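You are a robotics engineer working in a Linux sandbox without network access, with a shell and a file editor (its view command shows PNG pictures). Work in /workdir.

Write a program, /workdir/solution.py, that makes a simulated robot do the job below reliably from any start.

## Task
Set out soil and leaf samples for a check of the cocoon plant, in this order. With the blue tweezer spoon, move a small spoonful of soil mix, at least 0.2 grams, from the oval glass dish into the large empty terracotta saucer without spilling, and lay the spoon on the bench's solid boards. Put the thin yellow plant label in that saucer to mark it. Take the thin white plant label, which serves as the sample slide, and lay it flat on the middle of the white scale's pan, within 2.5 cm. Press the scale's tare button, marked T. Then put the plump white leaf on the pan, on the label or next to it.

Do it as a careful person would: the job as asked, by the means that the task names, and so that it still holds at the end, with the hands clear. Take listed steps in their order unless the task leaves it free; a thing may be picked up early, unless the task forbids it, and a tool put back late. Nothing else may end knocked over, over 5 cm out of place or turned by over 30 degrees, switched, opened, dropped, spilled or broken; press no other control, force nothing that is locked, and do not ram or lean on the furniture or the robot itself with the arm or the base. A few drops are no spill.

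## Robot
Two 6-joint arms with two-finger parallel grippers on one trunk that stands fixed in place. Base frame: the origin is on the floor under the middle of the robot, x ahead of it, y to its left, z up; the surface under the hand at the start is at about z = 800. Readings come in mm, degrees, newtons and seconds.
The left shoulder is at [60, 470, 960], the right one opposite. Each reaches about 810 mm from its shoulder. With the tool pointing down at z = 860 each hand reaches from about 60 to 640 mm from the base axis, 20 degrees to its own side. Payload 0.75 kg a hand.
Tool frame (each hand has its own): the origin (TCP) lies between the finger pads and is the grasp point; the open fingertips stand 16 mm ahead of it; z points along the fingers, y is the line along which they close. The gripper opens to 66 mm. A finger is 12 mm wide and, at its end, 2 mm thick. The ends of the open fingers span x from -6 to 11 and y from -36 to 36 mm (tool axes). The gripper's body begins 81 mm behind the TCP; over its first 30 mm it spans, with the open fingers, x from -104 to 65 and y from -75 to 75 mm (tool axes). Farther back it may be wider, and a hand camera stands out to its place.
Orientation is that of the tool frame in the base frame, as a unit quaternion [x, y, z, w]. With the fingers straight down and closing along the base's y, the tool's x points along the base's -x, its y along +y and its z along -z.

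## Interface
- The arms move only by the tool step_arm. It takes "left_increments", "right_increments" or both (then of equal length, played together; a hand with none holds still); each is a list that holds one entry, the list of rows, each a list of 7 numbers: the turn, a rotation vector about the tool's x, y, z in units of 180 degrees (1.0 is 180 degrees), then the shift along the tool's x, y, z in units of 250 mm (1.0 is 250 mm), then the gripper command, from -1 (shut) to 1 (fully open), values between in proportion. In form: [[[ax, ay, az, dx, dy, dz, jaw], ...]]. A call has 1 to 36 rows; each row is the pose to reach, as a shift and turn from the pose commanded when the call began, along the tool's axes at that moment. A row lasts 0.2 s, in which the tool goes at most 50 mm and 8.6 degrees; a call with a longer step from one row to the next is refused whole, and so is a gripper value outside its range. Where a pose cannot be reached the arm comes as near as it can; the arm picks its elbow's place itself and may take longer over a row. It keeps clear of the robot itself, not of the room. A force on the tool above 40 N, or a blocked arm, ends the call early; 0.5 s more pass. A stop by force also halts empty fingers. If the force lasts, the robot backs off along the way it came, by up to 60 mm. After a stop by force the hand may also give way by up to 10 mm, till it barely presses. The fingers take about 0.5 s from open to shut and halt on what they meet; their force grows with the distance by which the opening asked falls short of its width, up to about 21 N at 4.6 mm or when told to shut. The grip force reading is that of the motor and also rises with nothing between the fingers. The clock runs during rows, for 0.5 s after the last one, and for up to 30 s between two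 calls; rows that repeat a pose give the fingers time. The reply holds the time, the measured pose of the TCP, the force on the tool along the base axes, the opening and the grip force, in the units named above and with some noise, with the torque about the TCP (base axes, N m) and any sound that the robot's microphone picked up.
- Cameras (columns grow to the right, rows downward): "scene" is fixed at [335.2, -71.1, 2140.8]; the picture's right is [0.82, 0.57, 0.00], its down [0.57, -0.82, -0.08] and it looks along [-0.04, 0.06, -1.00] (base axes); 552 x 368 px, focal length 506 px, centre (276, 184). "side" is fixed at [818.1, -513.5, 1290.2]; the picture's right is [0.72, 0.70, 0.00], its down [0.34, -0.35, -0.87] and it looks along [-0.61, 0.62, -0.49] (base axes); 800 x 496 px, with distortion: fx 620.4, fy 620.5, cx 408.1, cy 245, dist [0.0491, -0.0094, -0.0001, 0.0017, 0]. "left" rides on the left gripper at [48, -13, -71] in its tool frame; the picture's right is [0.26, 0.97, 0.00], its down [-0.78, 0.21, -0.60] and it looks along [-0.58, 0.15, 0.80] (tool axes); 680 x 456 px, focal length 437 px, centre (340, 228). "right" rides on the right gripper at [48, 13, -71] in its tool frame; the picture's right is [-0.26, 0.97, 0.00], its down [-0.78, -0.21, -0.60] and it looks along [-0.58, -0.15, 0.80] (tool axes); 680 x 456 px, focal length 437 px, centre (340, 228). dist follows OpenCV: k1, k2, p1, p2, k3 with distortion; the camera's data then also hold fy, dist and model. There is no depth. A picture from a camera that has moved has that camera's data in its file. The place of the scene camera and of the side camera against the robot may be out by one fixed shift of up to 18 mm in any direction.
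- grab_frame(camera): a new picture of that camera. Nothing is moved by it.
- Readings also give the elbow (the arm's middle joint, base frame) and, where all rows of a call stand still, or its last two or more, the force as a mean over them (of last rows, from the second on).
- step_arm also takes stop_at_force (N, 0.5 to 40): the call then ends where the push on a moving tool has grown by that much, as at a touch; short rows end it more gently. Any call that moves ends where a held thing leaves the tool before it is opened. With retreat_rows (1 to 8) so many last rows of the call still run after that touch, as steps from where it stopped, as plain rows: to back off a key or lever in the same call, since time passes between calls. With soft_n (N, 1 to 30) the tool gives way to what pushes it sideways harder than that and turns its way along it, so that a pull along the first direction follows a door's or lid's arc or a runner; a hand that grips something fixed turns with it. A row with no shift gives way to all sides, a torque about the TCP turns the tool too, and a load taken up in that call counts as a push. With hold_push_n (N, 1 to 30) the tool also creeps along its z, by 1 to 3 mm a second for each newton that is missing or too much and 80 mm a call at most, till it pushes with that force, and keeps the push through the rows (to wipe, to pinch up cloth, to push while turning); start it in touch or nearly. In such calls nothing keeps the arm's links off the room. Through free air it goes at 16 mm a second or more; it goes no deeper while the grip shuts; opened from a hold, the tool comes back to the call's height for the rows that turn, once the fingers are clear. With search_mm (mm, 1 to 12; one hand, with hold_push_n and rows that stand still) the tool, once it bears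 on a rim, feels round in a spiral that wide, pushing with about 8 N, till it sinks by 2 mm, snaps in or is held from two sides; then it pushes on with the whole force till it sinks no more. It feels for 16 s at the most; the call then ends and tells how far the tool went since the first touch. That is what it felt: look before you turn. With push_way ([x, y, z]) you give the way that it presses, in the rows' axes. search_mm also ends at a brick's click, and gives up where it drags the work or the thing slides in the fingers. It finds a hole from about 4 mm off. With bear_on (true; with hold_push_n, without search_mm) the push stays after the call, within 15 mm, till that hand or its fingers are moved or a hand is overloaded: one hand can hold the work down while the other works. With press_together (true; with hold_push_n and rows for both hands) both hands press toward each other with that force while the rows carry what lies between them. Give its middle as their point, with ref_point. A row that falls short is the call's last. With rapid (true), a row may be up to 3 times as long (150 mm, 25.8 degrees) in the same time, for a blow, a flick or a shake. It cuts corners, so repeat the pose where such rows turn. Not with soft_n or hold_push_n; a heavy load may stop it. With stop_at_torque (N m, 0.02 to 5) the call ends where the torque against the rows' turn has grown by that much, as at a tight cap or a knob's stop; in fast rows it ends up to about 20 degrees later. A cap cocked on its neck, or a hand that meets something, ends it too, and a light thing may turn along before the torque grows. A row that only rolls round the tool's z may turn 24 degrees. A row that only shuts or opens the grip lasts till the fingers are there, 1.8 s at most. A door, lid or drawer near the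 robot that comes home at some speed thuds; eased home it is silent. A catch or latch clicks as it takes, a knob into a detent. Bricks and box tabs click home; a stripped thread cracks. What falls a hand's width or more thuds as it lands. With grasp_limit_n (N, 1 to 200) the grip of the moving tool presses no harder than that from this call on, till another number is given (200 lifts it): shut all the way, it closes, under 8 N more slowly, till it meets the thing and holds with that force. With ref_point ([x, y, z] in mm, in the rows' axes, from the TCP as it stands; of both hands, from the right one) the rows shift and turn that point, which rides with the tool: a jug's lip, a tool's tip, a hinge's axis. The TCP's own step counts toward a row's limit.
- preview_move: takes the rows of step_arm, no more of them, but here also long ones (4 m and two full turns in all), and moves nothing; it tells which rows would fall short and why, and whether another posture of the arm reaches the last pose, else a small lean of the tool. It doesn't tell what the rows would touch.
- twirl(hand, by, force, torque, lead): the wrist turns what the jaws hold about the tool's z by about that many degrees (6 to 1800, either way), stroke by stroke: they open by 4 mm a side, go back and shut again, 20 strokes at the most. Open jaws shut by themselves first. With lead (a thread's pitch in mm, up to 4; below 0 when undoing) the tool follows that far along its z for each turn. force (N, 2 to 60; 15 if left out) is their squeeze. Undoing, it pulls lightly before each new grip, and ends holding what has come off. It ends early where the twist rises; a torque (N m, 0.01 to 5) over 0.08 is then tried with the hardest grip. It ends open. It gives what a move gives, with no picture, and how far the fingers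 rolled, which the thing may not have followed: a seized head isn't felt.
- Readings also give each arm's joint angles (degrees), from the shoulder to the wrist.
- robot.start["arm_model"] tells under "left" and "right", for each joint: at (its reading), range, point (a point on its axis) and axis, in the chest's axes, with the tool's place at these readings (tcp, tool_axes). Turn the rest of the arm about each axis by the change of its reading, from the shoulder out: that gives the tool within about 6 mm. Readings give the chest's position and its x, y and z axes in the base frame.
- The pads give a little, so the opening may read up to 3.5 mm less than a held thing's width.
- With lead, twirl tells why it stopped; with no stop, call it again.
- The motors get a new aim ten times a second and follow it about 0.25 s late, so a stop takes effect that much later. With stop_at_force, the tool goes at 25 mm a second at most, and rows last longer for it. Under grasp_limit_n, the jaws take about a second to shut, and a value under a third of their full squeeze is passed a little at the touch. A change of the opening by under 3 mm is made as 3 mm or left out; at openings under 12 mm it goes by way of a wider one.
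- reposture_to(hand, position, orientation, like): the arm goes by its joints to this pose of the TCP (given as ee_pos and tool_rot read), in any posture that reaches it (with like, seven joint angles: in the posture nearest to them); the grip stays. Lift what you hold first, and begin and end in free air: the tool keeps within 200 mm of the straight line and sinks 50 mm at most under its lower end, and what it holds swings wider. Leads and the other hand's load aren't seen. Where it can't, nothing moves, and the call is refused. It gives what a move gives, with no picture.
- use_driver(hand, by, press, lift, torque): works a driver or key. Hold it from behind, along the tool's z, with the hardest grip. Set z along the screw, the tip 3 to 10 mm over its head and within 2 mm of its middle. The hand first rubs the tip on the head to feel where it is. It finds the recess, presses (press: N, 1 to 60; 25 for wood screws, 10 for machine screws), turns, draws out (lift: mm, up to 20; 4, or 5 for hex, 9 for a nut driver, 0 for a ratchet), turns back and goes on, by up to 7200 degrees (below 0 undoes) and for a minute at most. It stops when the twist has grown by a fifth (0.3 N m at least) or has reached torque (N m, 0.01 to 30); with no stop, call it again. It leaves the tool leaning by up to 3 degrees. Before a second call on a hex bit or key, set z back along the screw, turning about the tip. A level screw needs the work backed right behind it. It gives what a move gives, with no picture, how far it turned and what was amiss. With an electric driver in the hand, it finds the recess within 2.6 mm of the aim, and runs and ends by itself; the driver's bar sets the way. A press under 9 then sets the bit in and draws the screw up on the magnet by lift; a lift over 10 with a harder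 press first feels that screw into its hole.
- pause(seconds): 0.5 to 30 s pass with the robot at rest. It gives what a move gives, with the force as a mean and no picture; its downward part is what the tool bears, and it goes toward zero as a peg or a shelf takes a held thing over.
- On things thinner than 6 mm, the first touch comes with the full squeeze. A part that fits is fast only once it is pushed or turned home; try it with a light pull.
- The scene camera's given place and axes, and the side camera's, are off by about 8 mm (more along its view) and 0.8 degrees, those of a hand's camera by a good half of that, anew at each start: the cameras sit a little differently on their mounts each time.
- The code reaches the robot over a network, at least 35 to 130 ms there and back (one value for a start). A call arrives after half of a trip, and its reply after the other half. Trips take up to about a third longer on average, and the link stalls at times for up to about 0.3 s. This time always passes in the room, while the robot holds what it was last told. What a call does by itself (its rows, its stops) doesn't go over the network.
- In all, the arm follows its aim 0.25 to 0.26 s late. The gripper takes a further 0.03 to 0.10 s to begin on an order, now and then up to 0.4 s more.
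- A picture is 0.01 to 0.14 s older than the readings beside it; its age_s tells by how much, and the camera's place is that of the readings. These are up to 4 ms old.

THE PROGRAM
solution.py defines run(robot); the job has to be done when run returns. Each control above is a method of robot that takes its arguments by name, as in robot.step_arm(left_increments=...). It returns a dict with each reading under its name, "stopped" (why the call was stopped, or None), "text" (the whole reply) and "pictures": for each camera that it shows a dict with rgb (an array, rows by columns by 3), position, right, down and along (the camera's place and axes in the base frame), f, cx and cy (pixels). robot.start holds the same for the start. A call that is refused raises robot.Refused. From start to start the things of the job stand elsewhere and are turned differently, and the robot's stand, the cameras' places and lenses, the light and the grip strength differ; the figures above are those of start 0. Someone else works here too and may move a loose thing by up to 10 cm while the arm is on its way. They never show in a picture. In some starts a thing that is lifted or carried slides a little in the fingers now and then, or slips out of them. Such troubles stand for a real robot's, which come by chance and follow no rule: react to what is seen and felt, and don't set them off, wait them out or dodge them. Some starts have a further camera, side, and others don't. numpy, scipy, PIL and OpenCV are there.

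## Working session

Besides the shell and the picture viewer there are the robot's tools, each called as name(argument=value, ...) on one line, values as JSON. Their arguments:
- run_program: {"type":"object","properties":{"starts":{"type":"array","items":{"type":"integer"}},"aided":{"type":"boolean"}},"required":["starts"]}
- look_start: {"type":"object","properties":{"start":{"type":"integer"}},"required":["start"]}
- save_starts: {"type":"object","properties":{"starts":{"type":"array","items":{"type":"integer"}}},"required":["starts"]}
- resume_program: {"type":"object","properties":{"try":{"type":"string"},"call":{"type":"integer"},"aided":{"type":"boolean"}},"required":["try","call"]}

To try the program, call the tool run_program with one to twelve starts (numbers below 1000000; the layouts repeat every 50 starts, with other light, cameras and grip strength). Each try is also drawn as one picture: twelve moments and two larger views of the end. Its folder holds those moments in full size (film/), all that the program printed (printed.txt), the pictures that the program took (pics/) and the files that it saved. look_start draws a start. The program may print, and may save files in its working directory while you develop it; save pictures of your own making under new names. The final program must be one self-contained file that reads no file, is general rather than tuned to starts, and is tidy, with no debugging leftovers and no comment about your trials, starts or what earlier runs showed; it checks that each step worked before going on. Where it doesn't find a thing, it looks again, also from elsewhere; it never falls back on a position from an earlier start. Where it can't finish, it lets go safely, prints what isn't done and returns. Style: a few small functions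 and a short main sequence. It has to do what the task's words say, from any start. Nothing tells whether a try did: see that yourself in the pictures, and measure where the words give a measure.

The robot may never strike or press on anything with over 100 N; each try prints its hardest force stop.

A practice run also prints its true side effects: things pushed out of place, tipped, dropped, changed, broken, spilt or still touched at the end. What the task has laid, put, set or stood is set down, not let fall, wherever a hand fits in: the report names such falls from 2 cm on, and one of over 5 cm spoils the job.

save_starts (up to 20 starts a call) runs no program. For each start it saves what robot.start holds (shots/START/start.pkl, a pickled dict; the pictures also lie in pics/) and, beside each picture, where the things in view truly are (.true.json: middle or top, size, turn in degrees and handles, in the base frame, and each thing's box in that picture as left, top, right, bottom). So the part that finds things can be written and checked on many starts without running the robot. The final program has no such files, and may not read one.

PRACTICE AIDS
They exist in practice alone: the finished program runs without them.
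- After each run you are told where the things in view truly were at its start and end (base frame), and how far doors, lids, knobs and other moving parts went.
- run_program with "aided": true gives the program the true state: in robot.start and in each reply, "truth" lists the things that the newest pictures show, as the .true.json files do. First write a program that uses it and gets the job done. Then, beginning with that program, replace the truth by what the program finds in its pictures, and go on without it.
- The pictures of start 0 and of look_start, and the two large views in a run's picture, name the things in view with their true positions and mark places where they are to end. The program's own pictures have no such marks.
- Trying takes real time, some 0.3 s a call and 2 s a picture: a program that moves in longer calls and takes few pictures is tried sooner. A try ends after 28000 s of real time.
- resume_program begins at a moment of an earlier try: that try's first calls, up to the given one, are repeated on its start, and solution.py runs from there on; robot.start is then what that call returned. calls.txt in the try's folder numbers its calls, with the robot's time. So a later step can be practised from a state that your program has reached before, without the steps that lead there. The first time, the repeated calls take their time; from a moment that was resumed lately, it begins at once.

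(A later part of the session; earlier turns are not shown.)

```bash
cd /workdir && cat src/b_see.py
```

```text
# ---------------------------------------------------------------- shapes, as lists of convex parts

def ring(rx, ry, z, x=0.0, y=0.0, count=32):
    around = np.linspace(0, 2 * np.pi, count, endpoint=False)
    return np.c_[x + rx * np.cos(around), y + ry * np.sin(around), np.full(count, z)]


def lathe(*profile):
    """Points of a round body with the profile (radius, z)."""
    return np.concatenate([ring(radius, radius, z) for radius, z in profile])


def bar(*sections):
    """Corners of a body with the cross-sections (x, y from, y to, z from, z to)."""
    return np.array([[x, y, z] for x, *span in sections for y in span[:2] for z in span[2:]], float)


def fingers(gap):
    """The two wedges and their knuckles, in the tool frame."""
    wedge = np.r_[bar((-5, 0.1, 1.7, 16, 16), (5, 0.1, 1.7, 16, 16)),
                  bar((-29.3, 6.8, 33.5, -54, -54), (18.8, 6.8, 33.5, -54, -54))]
    knuckle = bar((15, 5, 27, -62, -36), (24, 6, 30, -60, -47), (26, 6, 30, -57, -51))
    return [(part + [0, gap / 2, 0]) * [1, s, 1] for part in (wedge, knuckle) for s in (1, -1)]


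PRONG = bar((-73.8, 9.6, 10.4, -3, -1.6), (-35.4, 5.4, 7.2, -2.3, 4.9), (-4, 1.5, 4.1, -0.1, 6.3))
BOWL = bar((26.3, -4.1, 4.1, 0, 6.3), (36, -8.5, 8.5, 3.3, 6.3), (64, -8.5, 8.5, 3.3, 6.3), (71, -4.9, 4.9, 3.6, 6.3),
           (36, -3.1, 3.1, -3.6, -3.6), (64, -3.1, 3.1, -3.6, -3.6))
SPOON = [BOWL, bar((-4, -4.1, 4.1, -0.1, 6.3), (26.3, -4.1, 4.1, -0.1, 6.3)), PRONG, PRONG * [1, -1, 1]]
LABEL = [bar((-50, 0, 0, -0.5, 0.5), (-37, -8, 8, -0.5, 0.5), (50, -8, 8, -0.5, 0.5))]
SCALE = [np.concatenate([ring(20, 20, z, x, y, 16) for x, y, z in product((-89.6, 89.6), (-64.6, 64.6), (15, 17.8))])]
LEAF = [np.concatenate([ring(r, r, x, count=8)[:, ::-1]
                        for x, r in ((-23, 0.8), (-14, 4.6), (0, 5.8), (14, 4.6), (23, 0.8))])]

# height and pitch: how the thing lies; ways: how many headings along its length differ; least: overlap needed.
Kind = namedtuple("Kind", "colour parts height pitch ways least")
KINDS = {
    "saucer": Kind("clay", [lathe((67.7, 19.5), (68, 17.7), (58.4, 0))], 0, 0, 0, 0.88),
    "small saucer": Kind("clay", [lathe((57, 17.8), (57.9, 15.1), (48.3, 0))], 0, 0, 0, 0.88),
    "pot": Kind("clay", [lathe((41, 60.5), (41, 48)), lathe((37.5, 48), (31.3, 1))], 0, 0, 0, 0.65),
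    "soil": Kind("grainy", [ring(138, 96, 0)], 37, 0, 1, 0.8),
    "spoon": Kind("blue", SPOON, 5, 0, 2, 0.7),
    "yellow label": Kind("yellow", LABEL, 61, 0, 2, 0.8),
    "scale": Kind("white", SCALE, 0, 0, 1, 0.9),
    "white label": Kind("white", LABEL, 48.5, -76, 1, 0.8),
    "leaf": Kind("white", LEAF, 5, 0, 1, 0.68),
    "button": Kind("dark", [lathe((8.5, 18), (8.5, 20.5))], 0, 0, 0, 0.75),
}


def disc(radius):
    return cv2.getStructuringElement(cv2.MORPH_ELLIPSE, (2 * radius + 1, 2 * radius + 1))


def project(camera, points):
    local = apply(inverse(camera), points)
    return local[..., :2] / np.maximum(local[..., 2:], 3) * FOCAL + CENTRE


def rays(camera, pixels):
    return (np.asarray(pixels, float) - CENTRE) / FOCAL @ camera[:3, :2].T + camera[:3, 2]


def hit(camera, pixels, height=0.0):
    """Where the pixels' rays meet the level plane at that height over the bench."""
    ray = rays(camera, pixels)
    return camera[:3, 3] + ray * (BENCH + height - camera[2, 3]) / np.minimum(ray[..., 2:], -1e-3)


def hulls(camera, parts):
    """The parts' outlines in the picture of a camera at that pose in their frame."""
    corners = [project(camera, part) for part in parts]
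    return [c[cv2.convexHull(c.astype(np.float32), returnPoints=False)[:, 0]] for c in corners]


def filled(outlines, grow=0):
    mask = np.zeros(PIXELS.shape[:2], np.uint8)
    for outline in outlines:
        cv2.fillPoly(mask, [np.round(8 * outline).astype(np.int32)], 1, shift=3)
    return cv2.dilate(mask, disc(grow)) > 0


def outside(outlines, points):
    """How far each point lies outside the nearest of the convex outlines."""
    distances = []
    for outline in outlines:
        side = np.roll(outline, -1, 0) - outline
        normal = side[:, ::-1] * [1, -1] / (np.hypot(*side.T)[:, None] + 1e-9)
        distances.append((points @ normal.T - (outline * normal).sum(1)).max(1))
    return np.min(distances, 0)


def soften(misfit, slack):
    """Leaves misfits under slack as they are and takes the weight off larger ones."""
    return np.sign(misfit) * slack * np.sqrt(np.log1p((misfit / slack) ** 2))


def minimise(misfit, x, slacks):
    for slack in slacks:
        x = least_squares(misfit, x + 1e-3, args=(slack,), method="lm", max_nfev=15 * len(x), xtol=1e-3, ftol=1e-3).x
    return x


def fit(camera, parts, edge, frame, spread, slacks=(12, 4, 1.2)):
    """Nudges frame, about as far as spread allows each way, till the parts' outline meets the edge points."""
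    basis = np.diag(np.array(spread, float))[np.array(spread) > 0]

    def misfit(x, slack):
        return np.r_[soften(outside(hulls(inverse(nudged(frame, x @ basis)) @ camera, parts), edge), slack), x]

    return nudged(frame, minimise(misfit, np.zeros(len(basis)), slacks) @ basis)


# ---------------------------------------------------------------- reading one picture

Blob = namedtuple("Blob", "mask edge")
Sighting = namedtuple("Sighting", "name frame match edge view")


def blobs(score, free):
    """The patches where score is positive, each with points on the free part of its edge."""
    inner = cv2.erode(free.astype(np.uint8), disc(2), borderValue=0, borderType=cv2.BORDER_CONSTANT) > 0
    fine = cv2.resize(np.where(free, score, -1).astype(np.float32), None, fx=3, fy=3) > 0
    fine = cv2.morphologyEx(fine.astype(np.uint8), cv2.MORPH_OPEN, disc(1))
    found = []
    for contour in cv2.findContours(fine, cv2.RETR_EXTERNAL, cv2.CHAIN_APPROX_NONE)[0]:
        points = (contour[:, 0] - 1) / 3
        edge = points[inner[tuple(np.round(points).astype(int).T[::-1])]]
        if cv2.contourArea(contour) > 9 * 60 and len(edge) > 40:
            found.append(Blob(filled([points]) & free, edge[::max(2, len(edge) // 80)]))
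    return found


class View:
    """A picture of a hand's camera, with the motor angles at which it was taken."""

    def __init__(self, hand, rgb, q, gap):
        self.hand, self.rgb, self.q, self.gap, self.held = hand, rgb, q, gap, hand.held

    def camera(self):
        return self.hand.camera(self.q, self.hand.errors)

    def outlines(self, name, frame):
        return hulls(inverse(frame) @ self.camera(), KINDS[name].parts)

    def free(self, name=None):
        """The pixels that show neither the fingers nor what the named thing could run together with."""
        free, known = ~filled(hulls(self.hand.mount, fingers(self.gap)), 4), self.hand.known
        if self.held and self.held.name != name:
            free &= ~filled(hulls(self.held.tool @ self.hand.mount, KINDS[self.held.name].parts), 10)
        if name == "leaf" and "scale" in known:
            free &= ~filled(self.outlines("scale", known["scale"]), 3)
        if name == "white label" and "pot" in known:
            free &= filled(self.outlines("pot", known["pot"])) | self.hand.on_boards(hit(self.camera(), PIXELS))
        return free

    def colour(self, name):
        """A map that is positive where the picture has that colour, judged against the wood's."""
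        smooth = cv2.GaussianBlur(self.rgb.astype(np.float32), (0, 0), 0.8)
        r, g, b = np.log((smooth + 6) / (self.hand.wood + 6)).transpose(2, 0, 1).astype(np.float32)
        if name == "clay":
            return r - g - 0.25
        if name == "blue":
            return b - r - 0.55
        if name == "yellow":
            return np.minimum(g - b - 0.3, 0.12 - (r - g))
        if name == "white":
            cool = np.where(smooth[..., 0] > 248, 1.7 * (b - g), b - r)
            return np.minimum.reduce([np.maximum(cool - 0.115, (smooth[..., 2] - 248) / 100), g + 0.8, 0.45 - cool])
        if name == "dark":
            return cv2.morphologyEx(g, cv2.MORPH_BLACKHAT, np.ones((101, 101))) - 0.55
        if name == "grainy":
            size = int(np.clip(2400 / (self.camera()[2, 3] - BENCH), 7, 16))
            pits = cv2.morphologyEx(g, cv2.MORPH_BLACKHAT, disc(size)) > 0.3
            grain = cv2.morphologyEx(pits.astype(np.uint8), cv2.MORPH_CLOSE, disc(size + 4)) & (g < 0.1) | ~self.free()
            return cv2.morphologyEx(cv2.medianBlur(grain, 21), cv2.MORPH_OPEN, disc(20)) - 0.5
        return np.minimum.reduce([0.07 - np.abs(r - g), 0.1 - np.abs(b - r), g + 0.7])

    def find(self, name, height=None):
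        """Where the picture shows things of that kind on the boards, the best match first."""
        kind, camera, free, found = KINDS[name], self.camera(), self.free(name), []
        height = kind.height if height is None else height
        patches = blobs(self.colour(kind.colour), free)
        for patch in patches:
            spots = hit(camera, PIXELS[patch.mask], height + np.concatenate(kind.parts)[:, 2].mean())[:, :2]
            centre = np.median(spots, 0)
            along = centre - camera[:2, 3] if kind.pitch else np.linalg.eigh(np.cov(spots.T))[1][:, 1]
            for way in range(max(kind.ways, 1) * self.hand.on_boards(centre, 25)):
                frame = pose([*centre, BENCH + height], heading(yaw_of(along) + 180 * way, kind.pitch))
                if 0.25 < patch.mask.sum() / (1 + (filled(self.outlines(name, frame)) & free).sum()) < 2:
                    frame = fit(camera, kind.parts, patch.edge, frame, [0, 0, 90 * bool(kind.ways), 100, 100, 0])
                    found.append(self.judge(name, frame, [patch], patches, free, 0.4))
        return sorted((seen for seen in found if seen.match > kind.least), key=lambda seen: -seen.match)

    def judge(self, name, frame, own, patches, free, share):
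        """Scores by overlap how well a thing at frame explains its own patches, less if under that share is in view."""
        outlines = self.outlines(name, frame)
        shown, edge = filled(outlines) & free, np.concatenate([patch.edge for patch in own])
        whole = sum(cv2.contourArea(outline.astype(np.float32)) for outline in outlines[:2])
        either = np.logical_or.reduce([shown] + [patch.mask for patch in own])
        overlap = sum((shown & patch.mask).sum() for patch in patches) / either.sum()
        match = overlap * min(1, shown.sum() / (share * whole + 1))
        return Sighting(name, frame, match, edge[np.abs(outside(outlines, edge)) < 6], self)

    def track(self, name, frame, spread=(0, 0, 3, 3, 3, 0), axes=np.eye(4)):
        """Fits a thing that should be at about frame, with its freedom given along those axes; None if it is not."""
        free = self.free(name)
        shown = filled(self.outlines(name, frame), 6)
        own = [patch for patch in blobs(self.colour(KINDS[name].colour), free) if (patch.mask & shown).any()]
        if not own:
            return None
        edge = np.concatenate([patch.edge for patch in own])
        frame = axes @ fit(inverse(axes) @ self.camera(), KINDS[name].parts, edge, inverse(axes) @ frame, spread)
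        seen = self.judge(name, frame, own, own, free, 0)
        return seen if seen.match > 0.55 else None

    def plan_view(self, image, frame, xs, ys):
        """The image as it lies in the frame's x-y plane, with one column for each x and one row for each y."""
        x, y = np.meshgrid(xs, ys)
        pixels = project(self.camera(), apply(frame, np.dstack([x, y, 0 * x]))).astype(np.float32)
        return cv2.remap(image.astype(np.float32), pixels, None, cv2.INTER_LINEAR)

    def grey(self):
        return np.log(self.rgb.mean(2, dtype=np.float32) + 10)

    def seams(self):
        """Two pixels on each of the dark joints between the boards."""
        camera, bench = self.camera(), pose([0, 0, BENCH])
        xs, ys = np.arange(200, 700, 0.5), np.arange(-600, 600, 1.0)
        x, y = np.meshgrid(xs, ys)
        wood = cv2.medianBlur(((self.colour("wood") > 0) & self.free()).astype(np.uint8), 13)
        wood = self.plan_view(cv2.erode(wood, disc(5)), bench, xs, ys) > 0.99
        wood &= np.hypot(x - camera[0, 3], y - camera[1, 3]) < 520
        grey = cv2.GaussianBlur(self.plan_view(self.grey(), bench, xs, ys), (0, 0), 1.2, sigmaY=3)
        before, after = np.roll(grey, 1, 1), np.roll(grey, -1, 1)
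        depth = np.minimum(np.roll(grey, 6, 1), np.roll(grey, -6, 1)) - grey
        ridge = wood & (depth > 0.022) & (grey <= before) & (grey < after)
        pieces = cv2.connectedComponents(ridge.astype(np.uint8))[1]
        ridge &= np.bincount(pieces.ravel())[pieces] > 22
        x = x[ridge] + 0.25 * (before - after)[ridge] / (before - 2 * grey + after)[ridge]
        return [project(camera, np.c_[ends, [BENCH, BENCH]]) for ends in straight_lines(x, y[ridge])]


def straight_lines(x, y):
    """Two points on each line, nearly along y, that many of the given points lie on."""
    while len(x) > 40:
        tries = (np.abs(x - x[i] - slope * (y - y[i])) < 1
                 for i in range(0, len(x), 15) for slope in np.arange(-0.2, 0.2, 0.005))
        on = near = max(tries, key=np.sum)
        if near.sum() <= 40:
            return
        for _ in range(2):
            line = np.polyfit(y[on], x[on], 1)
            off = np.abs(x - np.polyval(line, y))
            on = off < max(0.6, np.sort(off)[20])
        ends = y[on].mean() + np.array([-1, 1]) * y[on].std()
        yield np.c_[np.polyval(line, ends), ends]
        x, y = x[(off > 8) & ~near], y[(off > 8) & ~near]


# ---------------------------------------------------------------- calibration

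def wood_colour(views):
    """The warmer of the pale colours on the bench."""
    colours = np.concatenate([cv2.blur(view.rgb, (3, 3))[:230:4, ::4].reshape(-1, 3) for view in views]) + 1.0
    warmth = np.log(colours[:, 0] / colours[:, 2])
    pale = (colours.min(1) > 0.55 * np.percentile(colours.min(1), 80)) & (np.abs(warmth - 0.15) < 0.3)
    low, high = np.percentile(warmth[pale], [60, 85])
    return np.median(colours[pale & (warmth > low) & (warmth < high)], 0)


def true_mount(mount, views):
    """How the camera sits against the fingertips, which stay dark in all pictures."""
    still = np.sort([view.rgb.mean(2) for view in views], 0)[-len(views) // 4]
    dark = blobs(np.percentile(still, [15, 60]).mean() - still, np.ones(still.shape, bool))
    edge = np.concatenate([patch.edge for patch in dark if patch.mask.sum() > 5000])
    return inverse(fit(mount, fingers(OPEN)[:2], edge, np.eye(4), [0.5, 0.5, 0.5, 8, 8, 8], (30, 10, 3, 1))) @ mount


def grouped(sightings):
    """The sightings gathered by thing and place, the best attested first."""
    groups = []
    for seen in sorted(sightings, key=lambda seen: -seen.match):
        same = [group for group in groups if group[0].name == seen.name and distance(group[0].frame, seen.frame) < 25]
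        if same:
            same[0].append(seen)
        else:
            groups.append([seen])
    return sorted(groups, key=lambda group: -sum(seen.match ** 4 for seen in group))


def seam_places(seams):
    """The x of each seam, and the x from which they lie whole boards away."""
    places = np.array([hit(view.camera(), line)[:, 0].mean() for view, line in seams])
    return places, np.angle(np.exp(2j * np.pi * places / BOARD).sum()) * BOARD / (2 * np.pi)


def adjust(hand, seams, groups, slacks):
    """Finds the arm's errors with which all pictures agree; with no groups, only on the seams' direction."""
    views = {view for view, _ in seams} | {seen.view for group in groups for seen in group}
    places, origin = seam_places(seams)
    places = origin + BOARD * np.round((places - origin) / BOARD)
    count = len(ERROR_SPREAD)

    def misfit(x, slack):
        cameras = {view: hand.camera(view.q, x[:count] * ERROR_SPREAD) for view in views}
        pieces = [x[:count], x[count:] / 100]
        for (view, line), place in zip(seams, places + x[count]):
            camera = cameras[view]
            place = place if groups else hit(camera, line)[:, 0].mean()
            normal = np.cross([0, 1, 0], [place, 0, BENCH] - camera[:3, 3])
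            pieces.append(1.5 * soften(rays(camera, line) @ normal * FOCAL / np.hypot(*normal @ camera[:3, :2]), slack))
        for group, (yaw, dx, dy) in zip(groups, x[count + 1:].reshape(-1, 3)):
            local = inverse(nudged(group[0].frame, [0, 0, yaw, dx, dy, 0]))
            for seen in group:
                outlines = hulls(local @ cameras[seen.view], KINDS[seen.name].parts)
                pieces.append(0.3 * soften(outside(outlines, seen.edge[::2]), slack))
        return np.concatenate(pieces)

    start = np.r_[hand.errors / ERROR_SPREAD, np.zeros(1 + 3 * len(groups))]
    hand.errors = minimise(misfit, start, slacks)[:count] * ERROR_SPREAD
```

```bash
cd /workdir && cat src/c_hand.py
```

```text
# ---------------------------------------------------------------- one arm with its camera

# Views of an arm's half of the bench: x, distance from the middle, camera range, inward yaw and lean.
SURVEY = [(400, 260, 380, 0, -10), (320, 270, 340, 40, -10), (400, 30, 380, 50, 5), (560, 200, 360, 20, 20),
          (450, 250, 300, 80, 20), (330, 280, 300, 110, 10), (450, 330, 330, 45, -8), (570, 330, 330, -25, 10),
          (600, 220, 290, 0, 28), (430, 250, 280, -35, -10)]
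# What a hand has to keep clear of: half length, half width, rounding and height.
BLOCKS = {"saucer": (0, 0, 68, 20), "small saucer": (0, 0, 58, 18), "pot": (0, 0, 42, 62),
          "soil": (48, 0, 115, 53), "scale": (90, 65, 20, 19)}
SUPPORTS = {"yellow label": "pot", "button": "scale"}
# How things are held: the squeeze, and the least and the greatest gap that the fingers then read.
GRIPS = {"spoon": (200, 4, 11), "yellow label": (5, 13, 18), "white label": (5, 13, 18), "leaf": (3, 6, 24)}

Held = namedtuple("Held", "name tool origin")     # the tool in the thing's frame; the frame it was taken from
Way = namedtuple("Way", "cost poses opening")     # one way to do something: tool poses to go through


def hand_points(gap):
    """Points along the fingers and under their rack and the housings on both sides of it, in the tool frame."""
    edges = [np.linspace(wedge[:8:2], wedge[8::2], 9).reshape(-1, 3) for wedge in fingers(gap)[:2]]
    rack = list(product((-28, 28), np.linspace(-75, 75, 7), [-72]))
    housings = [(x, y, z) for x, z in ((-112, -115), (-100, -90), (-65, -100), (48, -64), (65, -80)) for y in (-28, 0, 28)]
    return np.concatenate(edges + [rack, housings])


def hover(tool):
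    """The pose from which the fingers come down to tool."""
    return raised(tool @ pose([0, 0, -25]), 15)


class Hand(Arm):
    """An arm with what its camera has shown of the bench and what its fingers hold."""

    def __init__(self, robot, side, landmarks, others):
        super().__init__(robot, side)
        self.landmarks, self.names = landmarks, landmarks + others
        self.wood = self.front = self.held = None
        self.known, self.guesses = {}, []
        self.holes, self.rearward, self.clicked = [], None, False     # spots dug; the way from button to pan; tare

    def on_boards(self, points, margin=0):
        return np.abs(points[..., 0] - self.front - 2 * BOARD) < 2 * BOARD + margin

    def outward(self, frame):
        return yaw_of(frame[:3, 3] - self.chain.shoulder)

    def go(self, goal, opening=OPEN, within=None):
        """Goes to goal over everything on the boards; a held thing goes in straight lines."""
        if not self.held:
            return self.travel(goal, opening, within)
        self.rise()
        self.move(self.above(goal), goal, speed=22, within=within)
        self.check_grip()

    def park(self):
        self.go(tip_pose([300, 380 * self.sign, 1060]))

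    def look(self):
        rgb = self.robot.grab_frame(camera=self.side)["pictures"][self.side]["rgb"]
        return View(self, rgb, self.joints(), self.read("finger_gap"))

    def view_pose(self, point, reach, axes, row=140):
        """The pose with those axes from which the camera shows point at that range, in that row of its picture."""
        ray = rays(pose(axes=axes) @ self.mount, [340, row])
        return pose(point - axes @ self.mount[:3, 3] - reach * ray / np.linalg.norm(ray), axes)

    def look_at(self, frame, reach):
        """A picture of the place; a held spoon stays as it is turned."""
        if self.held and self.held.name == "spoon":
            choices = [self.tool(self.aim)]
        else:
            choices = [tip_pose([0, 0, 0], self.outward(frame), lean) for lean in (0, -15, 15, -30, 30, 45)]
        goals = [self.view_pose(frame[:3, 3], reach, choice[:3, :3], 90 if self.held else 140) for choice in choices]
        costs = [k + self.strain([goal]) if goal[0, 3] > 150 else np.inf for k, goal in enumerate(goals)]
        if min(costs) < np.inf:
            self.go(goals[np.argmin(costs)])
        return self.look()

    def survey(self):
        """Looks over this half of the bench; the first time, that also calibrates the arm."""
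        views = []
        for x, y, reach, yaw, lean in SURVEY:
            axes = tip_pose([0, 0, 0], -self.sign * yaw, lean)[:3, :3]
            self.go(self.view_pose(np.array([x, self.sign * y, BENCH]), reach, axes))
            views.append(self.look())
        if self.front is None:
            self.calibrate(views)
        self.guesses = [group[0] for group in grouped(self.sight(views, self.names))]
        self.known.update({seen.name: seen.frame for seen in reversed(self.guesses)})

    def sight(self, views, names):
        """What the views show of those kinds; a patch counts for the kind that explains it best."""
        found = []
        for view in views:
            rivals = sorted((seen for name in names for seen in view.find(name)), key=lambda seen: -seen.match)
            found += [seen for k, seen in enumerate(rivals)
                      if not any(np.ptp([seen.edge.mean(0), rival.edge.mean(0)], 0).max() < 25
                                 and KINDS[seen.name].colour == KINDS[rival.name].colour for rival in rivals[:k])]
        return [seen for seen in found if seen.name != "pot" or self.sign * seen.frame[1, 3] > 0]

    def calibrate(self, views):
        self.wood = wood_colour(views)
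        self.mount = true_mount(self.mount, views)
        seams = [(view, line) for view in views for line in view.seams()]
        if len(seams) < 6:
            raise Trouble("too few board seams are in view")
        adjust(self, seams, [], (8, 2))
        for slacks in ((8, 2), (1, 0.5), None):
            places, origin = seam_places(seams)
            self.front = 185 + (origin - 185) % BOARD
            seams = [seam for seam, x in zip(seams, places) if x < self.front + 3.6 * BOARD]
            if slacks:
                groups = grouped([seen for seen in self.sight(views, self.landmarks) if seen.match > 0.85])
                adjust(self, seams, [group for group in groups if len(group) > 1], slacks)

    def find_near(self, name, frame, reach):
        """The thing as a picture that is centred on it shows it, or None if it is nowhere near frame."""
        for factor in (1, 1.7, 1, 1):
            found = [seen for seen in self.look_at(frame, reach * factor).find(name)
                     if distance(seen.frame, frame) < 150]
            if found and factor == 1 and distance(found[0].frame, frame) < 25:
                return found[0]
            if not found and factor > 1:
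                break
            frame = found[0].frame if found else frame
        return None

    def locate(self, name):
        """Looks at the thing afresh, and searches for it if it is not where it was last seen."""
        reach = 190 + 1.1 * np.ptp(np.concatenate(KINDS[name].parts)[:, 1])
        for search in range(3):
            if search and not self.held:
                self.survey()
            places = [self.known[name]] if name in self.known else []
            places += [seen.frame for seen in self.guesses if seen.name == name][1:3]
            for place in places:
                seen = self.find_near(name, place, reach)
                if seen:
                    self.known[name] = seen.frame
                    return seen
        raise Trouble(f"the {name} was not found")

    def room(self, points, but=None):
        """How far the points stay from the known things, but one, and from what may stand beyond them."""
        x, y, z = (points - [self.front, 0, BENCH]).T
        names = BLOCKS.keys() & self.known.keys()
        outermost = max([self.sign * self.known[name][1, 3] for name in names
                         if self.known[name][0, 3] > self.front + 2.7 * BOARD], default=0)
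        spare = [np.maximum(4 * BOARD + 10 - x, z - 170),                                     # the rack behind
                 np.maximum.reduce([2.4 * BOARD - x, outermost + 130 - self.sign * y, z - 120])]   # the row of pots
        for name in names - {but}:
            *half, rounding, height = BLOCKS[name]
            local = apply(inverse(self.known[name]), points)[:, :2]
            beside = np.linalg.norm(np.maximum(np.abs(local) - half, 0), axis=1) - rounding
            spare.append(np.maximum(beside, z - height))
        return np.min(spare, 0)

    def strain(self, poses):
        """What it costs that the elbow or the wrist comes near straight on the way through the poses."""
        if not all(map(self.in_reach, poses)):
            return np.inf
        over = self.above(poses[0])
        q = self.aim if self.held else self.posture(over)
        aims = None if q is None else self.path(q, [over, *poses], 60, 15)
        elbow, wrist = (0, 0) if aims is None else np.degrees(np.abs(aims).min(0))[[2, 4]]
        return max(0, 55 - elbow) / 3 + max(0, 25 - wrist) / 4 if wrist > 14 else np.inf

    def choose(self, ways, into=None):
        """The way that costs least, counting strain and a lack of room, except in the thing that it leads into."""
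        load = apply(inverse(self.held.tool), np.concatenate(KINDS[self.held.name].parts)) if self.held else np.zeros((0, 3))

        def with_room(way):
            points = np.concatenate([apply(frame, np.r_[hand_points(way.opening), load]) for frame in way.poses])
            lack = max(0, 12 - self.room(points, into).min())
            return way._replace(cost=way.cost + 0.2 * lack + 0.05 * lack ** 2)

        best = Way(np.inf, None, None)
        for way in sorted(map(with_room, ways), key=lambda way: way.cost):
            if way.cost >= best.cost:
                break
            best = min(best, way._replace(cost=way.cost + self.strain(way.poses)), key=lambda way: way.cost)
        if best.poses is None:
            raise Trouble(f"the {self.side} arm has no way to get there")
        return best

    def approach(self, name, ways):
        """Goes to the start of the best of ways(the thing's pose) and checks the thing from there; gives the rest."""
        for _ in range(3):
            frame = self.known[name]
            way = self.choose(ways(frame), SUPPORTS.get(name, name))
            self.go(way.poses[0], way.opening, within=2)
            view = self.look()
            seen = view.track(name, frame)
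            if seen and distance(seen.frame, frame) < 10:
                self.known[name] = seen.frame
                return [seen.frame @ inverse(frame) @ later for later in way.poses[1:]]
            self.locate(name)
        raise Trouble(f"the {name} is not where it was seen")

    def check_grip(self):
        name = self.held.name
        if not GRIPS[name][1] < self.read("finger_gap") < GRIPS[name][2]:
            raise Trouble(f"the {name} is not between the fingers")

    def take(self, name, grasps):
        """Picks the thing up in the best of the ways that grasps(its pose) offers."""
        self.locate(name)
        grasp, = self.approach(name, grasps)
        sink = abs(grasp[2, 1]) * (self.opening - 12) / 2     # the lower finger of a tilted hand rises as it shuts
        self.close_in(raised(grasp, sink))
        self.grip(0, 8, sink, grasp_limit_n=GRIPS[name][0])
        self.held = Held(name, inverse(self.known[name]) @ self.tool(), self.known[name])
        self.check_grip()
        self.move(hover(grasp), speed=10)
        self.check_grip()

    def setting(self, cost, frame):
        """The way that sets the held thing down at frame."""
        tool = frame @ self.held.tool
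        return Way(cost, [raised(tool, 40), tool], GRIPS[self.held.name][2] + 10)

    def set_down(self, tool):
        """Lowers the hand to that pose, lets go and rises."""
        self.close_in(tool)
        self.check_grip()
        self.grip(self.read("finger_gap") + 12)
        self.known[self.held.name], self.held = tool @ inverse(self.held.tool), None
        self.move(hover(tool), speed=10)

    def recover(self):
        """Puts back what the fingers still hold, and leaves them open and clear of everything."""
        if self.held and self.read("finger_gap") > 3:
            tool = raised(self.held.origin @ self.held.tool, 1)
            self.rise()
            self.move(self.above(tool), hover(tool), tool, speed=15, within=1)
        self.held = None
        self.grip(max(26, self.read("finger_gap")))
        self.rise()
```

```bash
cd /workdir && cat src/d_job.py
```

```text
# ---------------------------------------------------------------- the job

LIP = pose([-71, 0, 0])       # the spoon's frame as seen from the lip of its bowl
FLOOR = 5.0                   # height of the saucer's floor
TWO_GRAINS = 150              # square mm that two of the largest grains cover, each of nearly 0.2 g
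WRITING = 155                 # square mm that the writing on a label covers
# The lip's way over the saucer's floor: distance along the heading, height and pitch.
POUR = [(0, 70, -4), (2, 32, 0), (7, 23, 30), (10, 23, 60), (10, 25, 85)]
SPOON_POINTS = np.concatenate([np.linspace([-73, y, 0], [71, y, 0], 12) for y in (-10, 10)])


def wrapped(degrees):
    return (degrees + 180) % 360 - 180


def grasp_way(cost, tool, opening):
    return Way(cost, [hover(tool), tool], opening)


def spoon_grasps(frame):
    """By the neck, if possible with the fingers leaning so far toward the bowl that it can be dipped and tipped."""
    return [grasp_way(abs(lean - 48) / 5, tip_pose(apply(frame, [12, 0, 0]), yaw_of(frame[:3, 0]), lean), 26)
            for lean in (48, 30, 15, 0, -15)]


def spoon_course(point, yaw, course, swing=0):
    """The spoon's poses when its lip follows a course laid out from the point, swinging round as it tips upright."""
    return [pose(point, heading(yaw)) @ pose([along, 0, z], heading(swing * pitch / 90, pitch)) @ LIP
            for along, z, pitch in course]


def scoop(hand):
    """Dips the spoon at a fresh spot, well away from the dish's wall."""
    soil, ways = hand.known["soil"], []
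    strokes = {pitch: [(-85, 65, 20), (-35, 28, pitch), (-25, 6, pitch), (15, -depth, pitch), (30, 2 - depth, pitch - 4),
                       (35, 0, 11), (36, 38, -4)] for pitch, depth in ((30, 24), (24, 21), (19, 17))}
    for dx, dy, yaw, pitch in product(range(-105, 106, 15), range(-60, 61, 10), range(0, 180, 15), strokes):
        spoons = spoon_course(apply(soil, [dx, dy, 0]), yaw, strokes[pitch])
        points = np.concatenate([apply(spoon, SPOON_POINTS) for spoon in spoons])
        low = apply(inverse(soil), points[points[:, 2] < BENCH + 62])
        outermost = np.hypot(low[:, 0] / 138, low[:, 1] / 96).max()
        if outermost < 0.9:
            poses = [spoon @ hand.held.tool for spoon in spoons]
            dug = sum(max(0, 30 - distance(poses[-1], hole)) for hole in hand.holes)
            ways.append(Way(10 * max(outermost - 0.7, 0) + abs(yaw - 75) / 15 + (30 - pitch) / 3 + dug / 5, poses, 8))
    start, *stroke = hand.choose(ways, "soil").poses
    hand.go(start, within=2)
    seen = hand.look().track("soil", soil)
    if not seen or distance(seen.frame, soil) > 25:
        raise Trouble("the dish is not where it was seen")
    hand.holes.append(stroke[-1])
    hand.move(*stroke, speed=6, spin=3, wait=3)


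def pour(hand):
    """Tips the spoon low over the saucer and then, a little higher, past upright so that no grain stays in it."""
    def ways(saucer):
        for yaw, swing, height in product(range(0, 140, 10), range(0, 106, 15), (40, 55)):
            spoons = spoon_course(apply(saucer, [0, 0, FLOOR]), yaw, POUR + [(5, height, 105)], swing)
            cost = abs(yaw - 75) / 30 + abs(swing - 45) / 60 + (height - 40) / 10
            yield Way(cost, [spoon @ hand.held.tool for spoon in spoons], 8)

    poses = hand.approach("saucer", ways)
    hand.move(*poses, speed=7, spin=4, wait=5)
    hand.move(raised(poses[1], 70), speed=15)


def lay_spoon(hand):
    """Lays the held spoon near its old place, along the boards and clear of everything else."""
    ways = []
    for yaw, dx, dy in product(range(70, 131, 15), range(-60, 61, 15), range(-150, 61, 15)):
        frame = pose([*hand.held.origin[:2, 3] + [dx, dy], BENCH + 6], heading(yaw))
        points = apply(frame, SPOON_POINTS)
        if hand.on_boards(points, -20).all() and hand.room(points).min() > 20:
            ways.append(hand.setting(abs(yaw - 100) / 15 + np.hypot(dx, dy) / 30, frame))
    over, tool = hand.choose(ways).poses
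    hand.go(over)
    hand.set_down(tool)


def granules(hand):
    """Points in the saucer's frame, one for each square mm, where something grey or dark covers its floor."""
    seen, span = hand.locate("saucer"), np.arange(-56, 56.1, 0.5)
    view, floor = seen.view, raised(seen.frame, FLOOR + 3)
    x, y = np.meshgrid(span, span)
    red = np.log(view.rgb[..., 0] + 10.0)
    dark = cv2.morphologyEx(view.plan_view(red, floor, span, span), cv2.MORPH_BLACKHAT, disc(20)) > 0.35
    grey = view.plan_view(view.colour("clay"), floor, span, span) < -0.1
    covered = (dark | grey) & (view.plan_view(view.free(), floor, span, span) > 0.99) & (np.hypot(x, y) < 54)
    covered = cv2.morphologyEx(covered.astype(np.uint8), cv2.MORPH_OPEN, disc(3)) > 0
    return np.c_[x[covered], y[covered], 0 * x[covered]][::4]


def take_spoon(hand):
    """Takes the spoon, and turns it on the boards first if the hand cannot lean enough the way it lies."""
    hand.take("spoon", spoon_grasps)
    if hand.held.tool[0, 2] < np.sin(np.radians(40)):
        lay_spoon(hand)
        hand.take("spoon", spoon_grasps)


def enough_soil(hand):
    return len(granules(hand)) > TWO_GRAINS


def move_soil(hand):
    hand.locate("soil")
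    take_spoon(hand)
    scoop(hand)
    pour(hand)
    lay_spoon(hand)


def spoon_put_away(hand):
    """Whether the spoon lies free on the boards, with nothing but blue to be seen in its bowl."""
    spoon = hand.locate("spoon").frame
    bowl, points, span = spoon @ pose([49, 0, 5]), apply(spoon, SPOON_POINTS), np.arange(-15, 16.0)
    view = hand.look_at(bowl, 200)
    foreign = view.plan_view((view.colour("blue") < -0.25) & view.free(), bowl, span, span[12:-12])
    return foreign.sum() < 12 and hand.on_boards(points).all() and hand.room(points).min() > 0


def put_spoon_away(hand):
    take_spoon(hand)
    pour(hand)
    lay_spoon(hand)


def saucer_marked(hand):
    saucer = hand.locate("saucer")
    return any(distance(seen.frame, saucer.frame) < 35 for seen in saucer.view.find("yellow label", FLOOR + 3))


def mark_saucer(hand):
    def grasps(frame):
        return [grasp_way(abs(wrapped(yaw - hand.outward(frame))) / 90 + abs(lean - 25) / 10,
                          tip_pose(apply(frame, [0, 0, -3.5]), yaw, lean), 30)
                for yaw in yaw_of(frame[:3, 0]) + np.array([0, 180]) for lean in (25, 15, 5, 35, 45)]

    def places(saucer):
        for swing, aside in product(range(-90, 91, 15), (0, 8, -8)):
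            frame = pose([*saucer[:2, 3], BENCH + FLOOR + 7], heading(yaw_of(hand.held.origin[:3, 0]) + swing))
            frame = frame @ pose([0, aside, 0])
            x, y, _ = np.abs(apply(inverse(frame), saucer[:3, 3] + soil)).T
            yield hand.setting(abs(swing) / 60 + abs(aside) / 16 + np.sum(y < np.where(x < 12, 20, 10)) / 15, frame)

    soil = granules(hand) @ hand.known["saucer"][:3, :3].T
    hand.take("yellow label", grasps)
    hand.set_down(*hand.approach("saucer", places))


def pan_of(hand, scale):
    """The frame of the pan's middle, with x pointing away from the scale's button."""
    return scale @ pose(axes=heading(0 if scale[:3, 0] @ hand.rearward > 0 else 180)) @ pose([18, 0, 17.8])


def marks_on_pan(hand):
    """Points on the pan, one for each square mm, that are darker than their surroundings: writing and shadows."""
    button, scale = hand.locate("button").frame, hand.locate("scale").frame
    hand.rearward = scale[:3, 3] - button[:3, 3]
    pan, span = pan_of(hand, scale), np.arange(-62, 62.1, 0.5)
    view = hand.look_at(pan, 260)
    grey = view.plan_view(view.grey(), pan, span, span)
    free = view.plan_view(view.free(), pan, span, span) > 0.99
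    depth = cv2.morphologyEx(np.where(free, grey, np.median(grey[free])), cv2.MORPH_BLACKHAT, disc(25))
    return span[np.argwhere(depth > 0.18)[::4, ::-1]]


def slide_laid(hand):
    marks = marks_on_pan(hand)
    return len(marks) > WRITING / 2 and np.linalg.norm(marks.mean(0)) < 30


def lay_slide(hand):
    def grasps(frame):
        return [grasp_way(abs(lean - 60) / 5, tip_pose(apply(frame, [38, 0, -4]), yaw_of(frame[:3, 0]), lean), 32)
                for lean in (60, 50, 70)]

    def places(scale):
        centre = pan_of(hand, scale)[:3, 3] + [0, 0, 7]
        return [hand.setting(abs(swing) / 30, pose(centre, heading(yaw_of(hand.held.origin[:3, 0]) + swing)))
                for swing in range(-90, 91, 15)]

    hand.take("white label", grasps)
    hand.set_down(*hand.approach("scale", places))


def tared(hand):
    return hand.clicked


def press_tare(hand):
    def presses(button):
        tools = [(abs(swing) / 45, tip_pose(apply(button, [0, 0, 20.5]), hand.outward(button) + swing))
                 for swing in (0, 45, -45)]
        return [Way(cost, [raised(tool, 25), tool], 20) for cost, tool in tools]

    hand.locate("button")
    tool, = hand.approach("button", presses)
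    hand.grip(0, grasp_limit_n=200)
    hand.move(raised(tool, 5), speed=8, within=1)
    hand.clicked = any("click" in hand.move(raised(tool, -depth), speed=3) for depth in (3, 6, 9, 13, 17))
    hand.move(raised(tool, 30), speed=10)


def leaf_added(hand):
    return len(marks_on_pan(hand)) > 2 * WRITING


def add_leaf(hand):
    def grasps(frame):
        for flip, twist, lean, tilt in product((0, 180), (0, 20, -20, 40, -40, 55, -55), (10, -5, 25, -25, 40, 52), (0, 10, -10, 20, -20)):
            yaw = yaw_of(frame[:3, 0]) + flip + twist
            tool = tip_pose(frame[:3, 3], yaw, lean, tilt)
            tool = raised(tool, BENCH + 1 - apply(tool, hand_points(12))[:, 2].min())
            cost = abs(twist) / 10 + abs(lean - 10) / 20 + abs(tilt) / 5 + abs(wrapped(yaw - hand.outward(frame))) / 90
            yield grasp_way(cost, tool, 24 + 0.33 * abs(twist))

    def places(scale):
        pan = pan_of(hand, scale)
        slide = pose(pan[:3, 3], heading(yaw_of(hand.known["white label"][:3, 0])))
        for yaw, aside in product(range(0, 360, 30), (20, -20)):
            way = hand.setting(0, slide @ pose([0, aside, 6.5], heading(yaw)))
            twist = wrapped(yaw_of(way.poses[0][:3, 1]) - 90 - hand.outward(pan))
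            yield way._replace(cost=2 * abs(np.sin(np.radians(yaw))) + abs(twist) / 90)

    hand.take("leaf", grasps)
    hand.set_down(*hand.approach("scale", places))


def safely(action, hand):
    """What the action gives; after trouble, the hand lets go of what it holds and moves clear."""
    try:
        return action(hand)
    except (Trouble, hand.robot.Refused, ValueError) as trouble:
        print(f"{action.__name__}: {trouble}")
        return action is not Hand.recover and safely(Hand.recover, hand) and None


def attempt(hand, is_done, step):
    """Does a step, a few times if need be, till it is seen to be done."""
    for _ in range(6):
        if hand.front is None:
            safely(Hand.survey, hand)
        elif safely(is_done, hand):
            return True
        else:
            safely(step, hand)
    return hand.front is not None and safely(is_done, hand)


def run(robot):
    right = Hand(robot, "right", ["saucer", "pot"], ["soil", "spoon", "yellow label"])
    left = Hand(robot, "left", ["scale", "button", "small saucer"], ["pot", "soil", "white label", "leaf"])
    steps = [(right, enough_soil, move_soil, "soil into the saucer"),
             (right, spoon_put_away, put_spoon_away, "empty spoon onto the boards"),
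             (right, saucer_marked, mark_saucer, "yellow label into the saucer"),
             (left, slide_laid, lay_slide, "white label onto the pan"),
             (left, tared, press_tare, "tare"),
             (left, leaf_added, add_leaf, "leaf onto the pan")]
    working = left
    while steps:
        hand, is_done, step, _ = steps[0]
        if hand is not working:
            safely(Hand.park, working)
            working = hand
        if not attempt(hand, is_done, step):
            break
        steps.pop(0)
    safely(Hand.park, working)
    print("Not done: " + ", ".join(words for *_, words in steps) if steps else "All done.")
```

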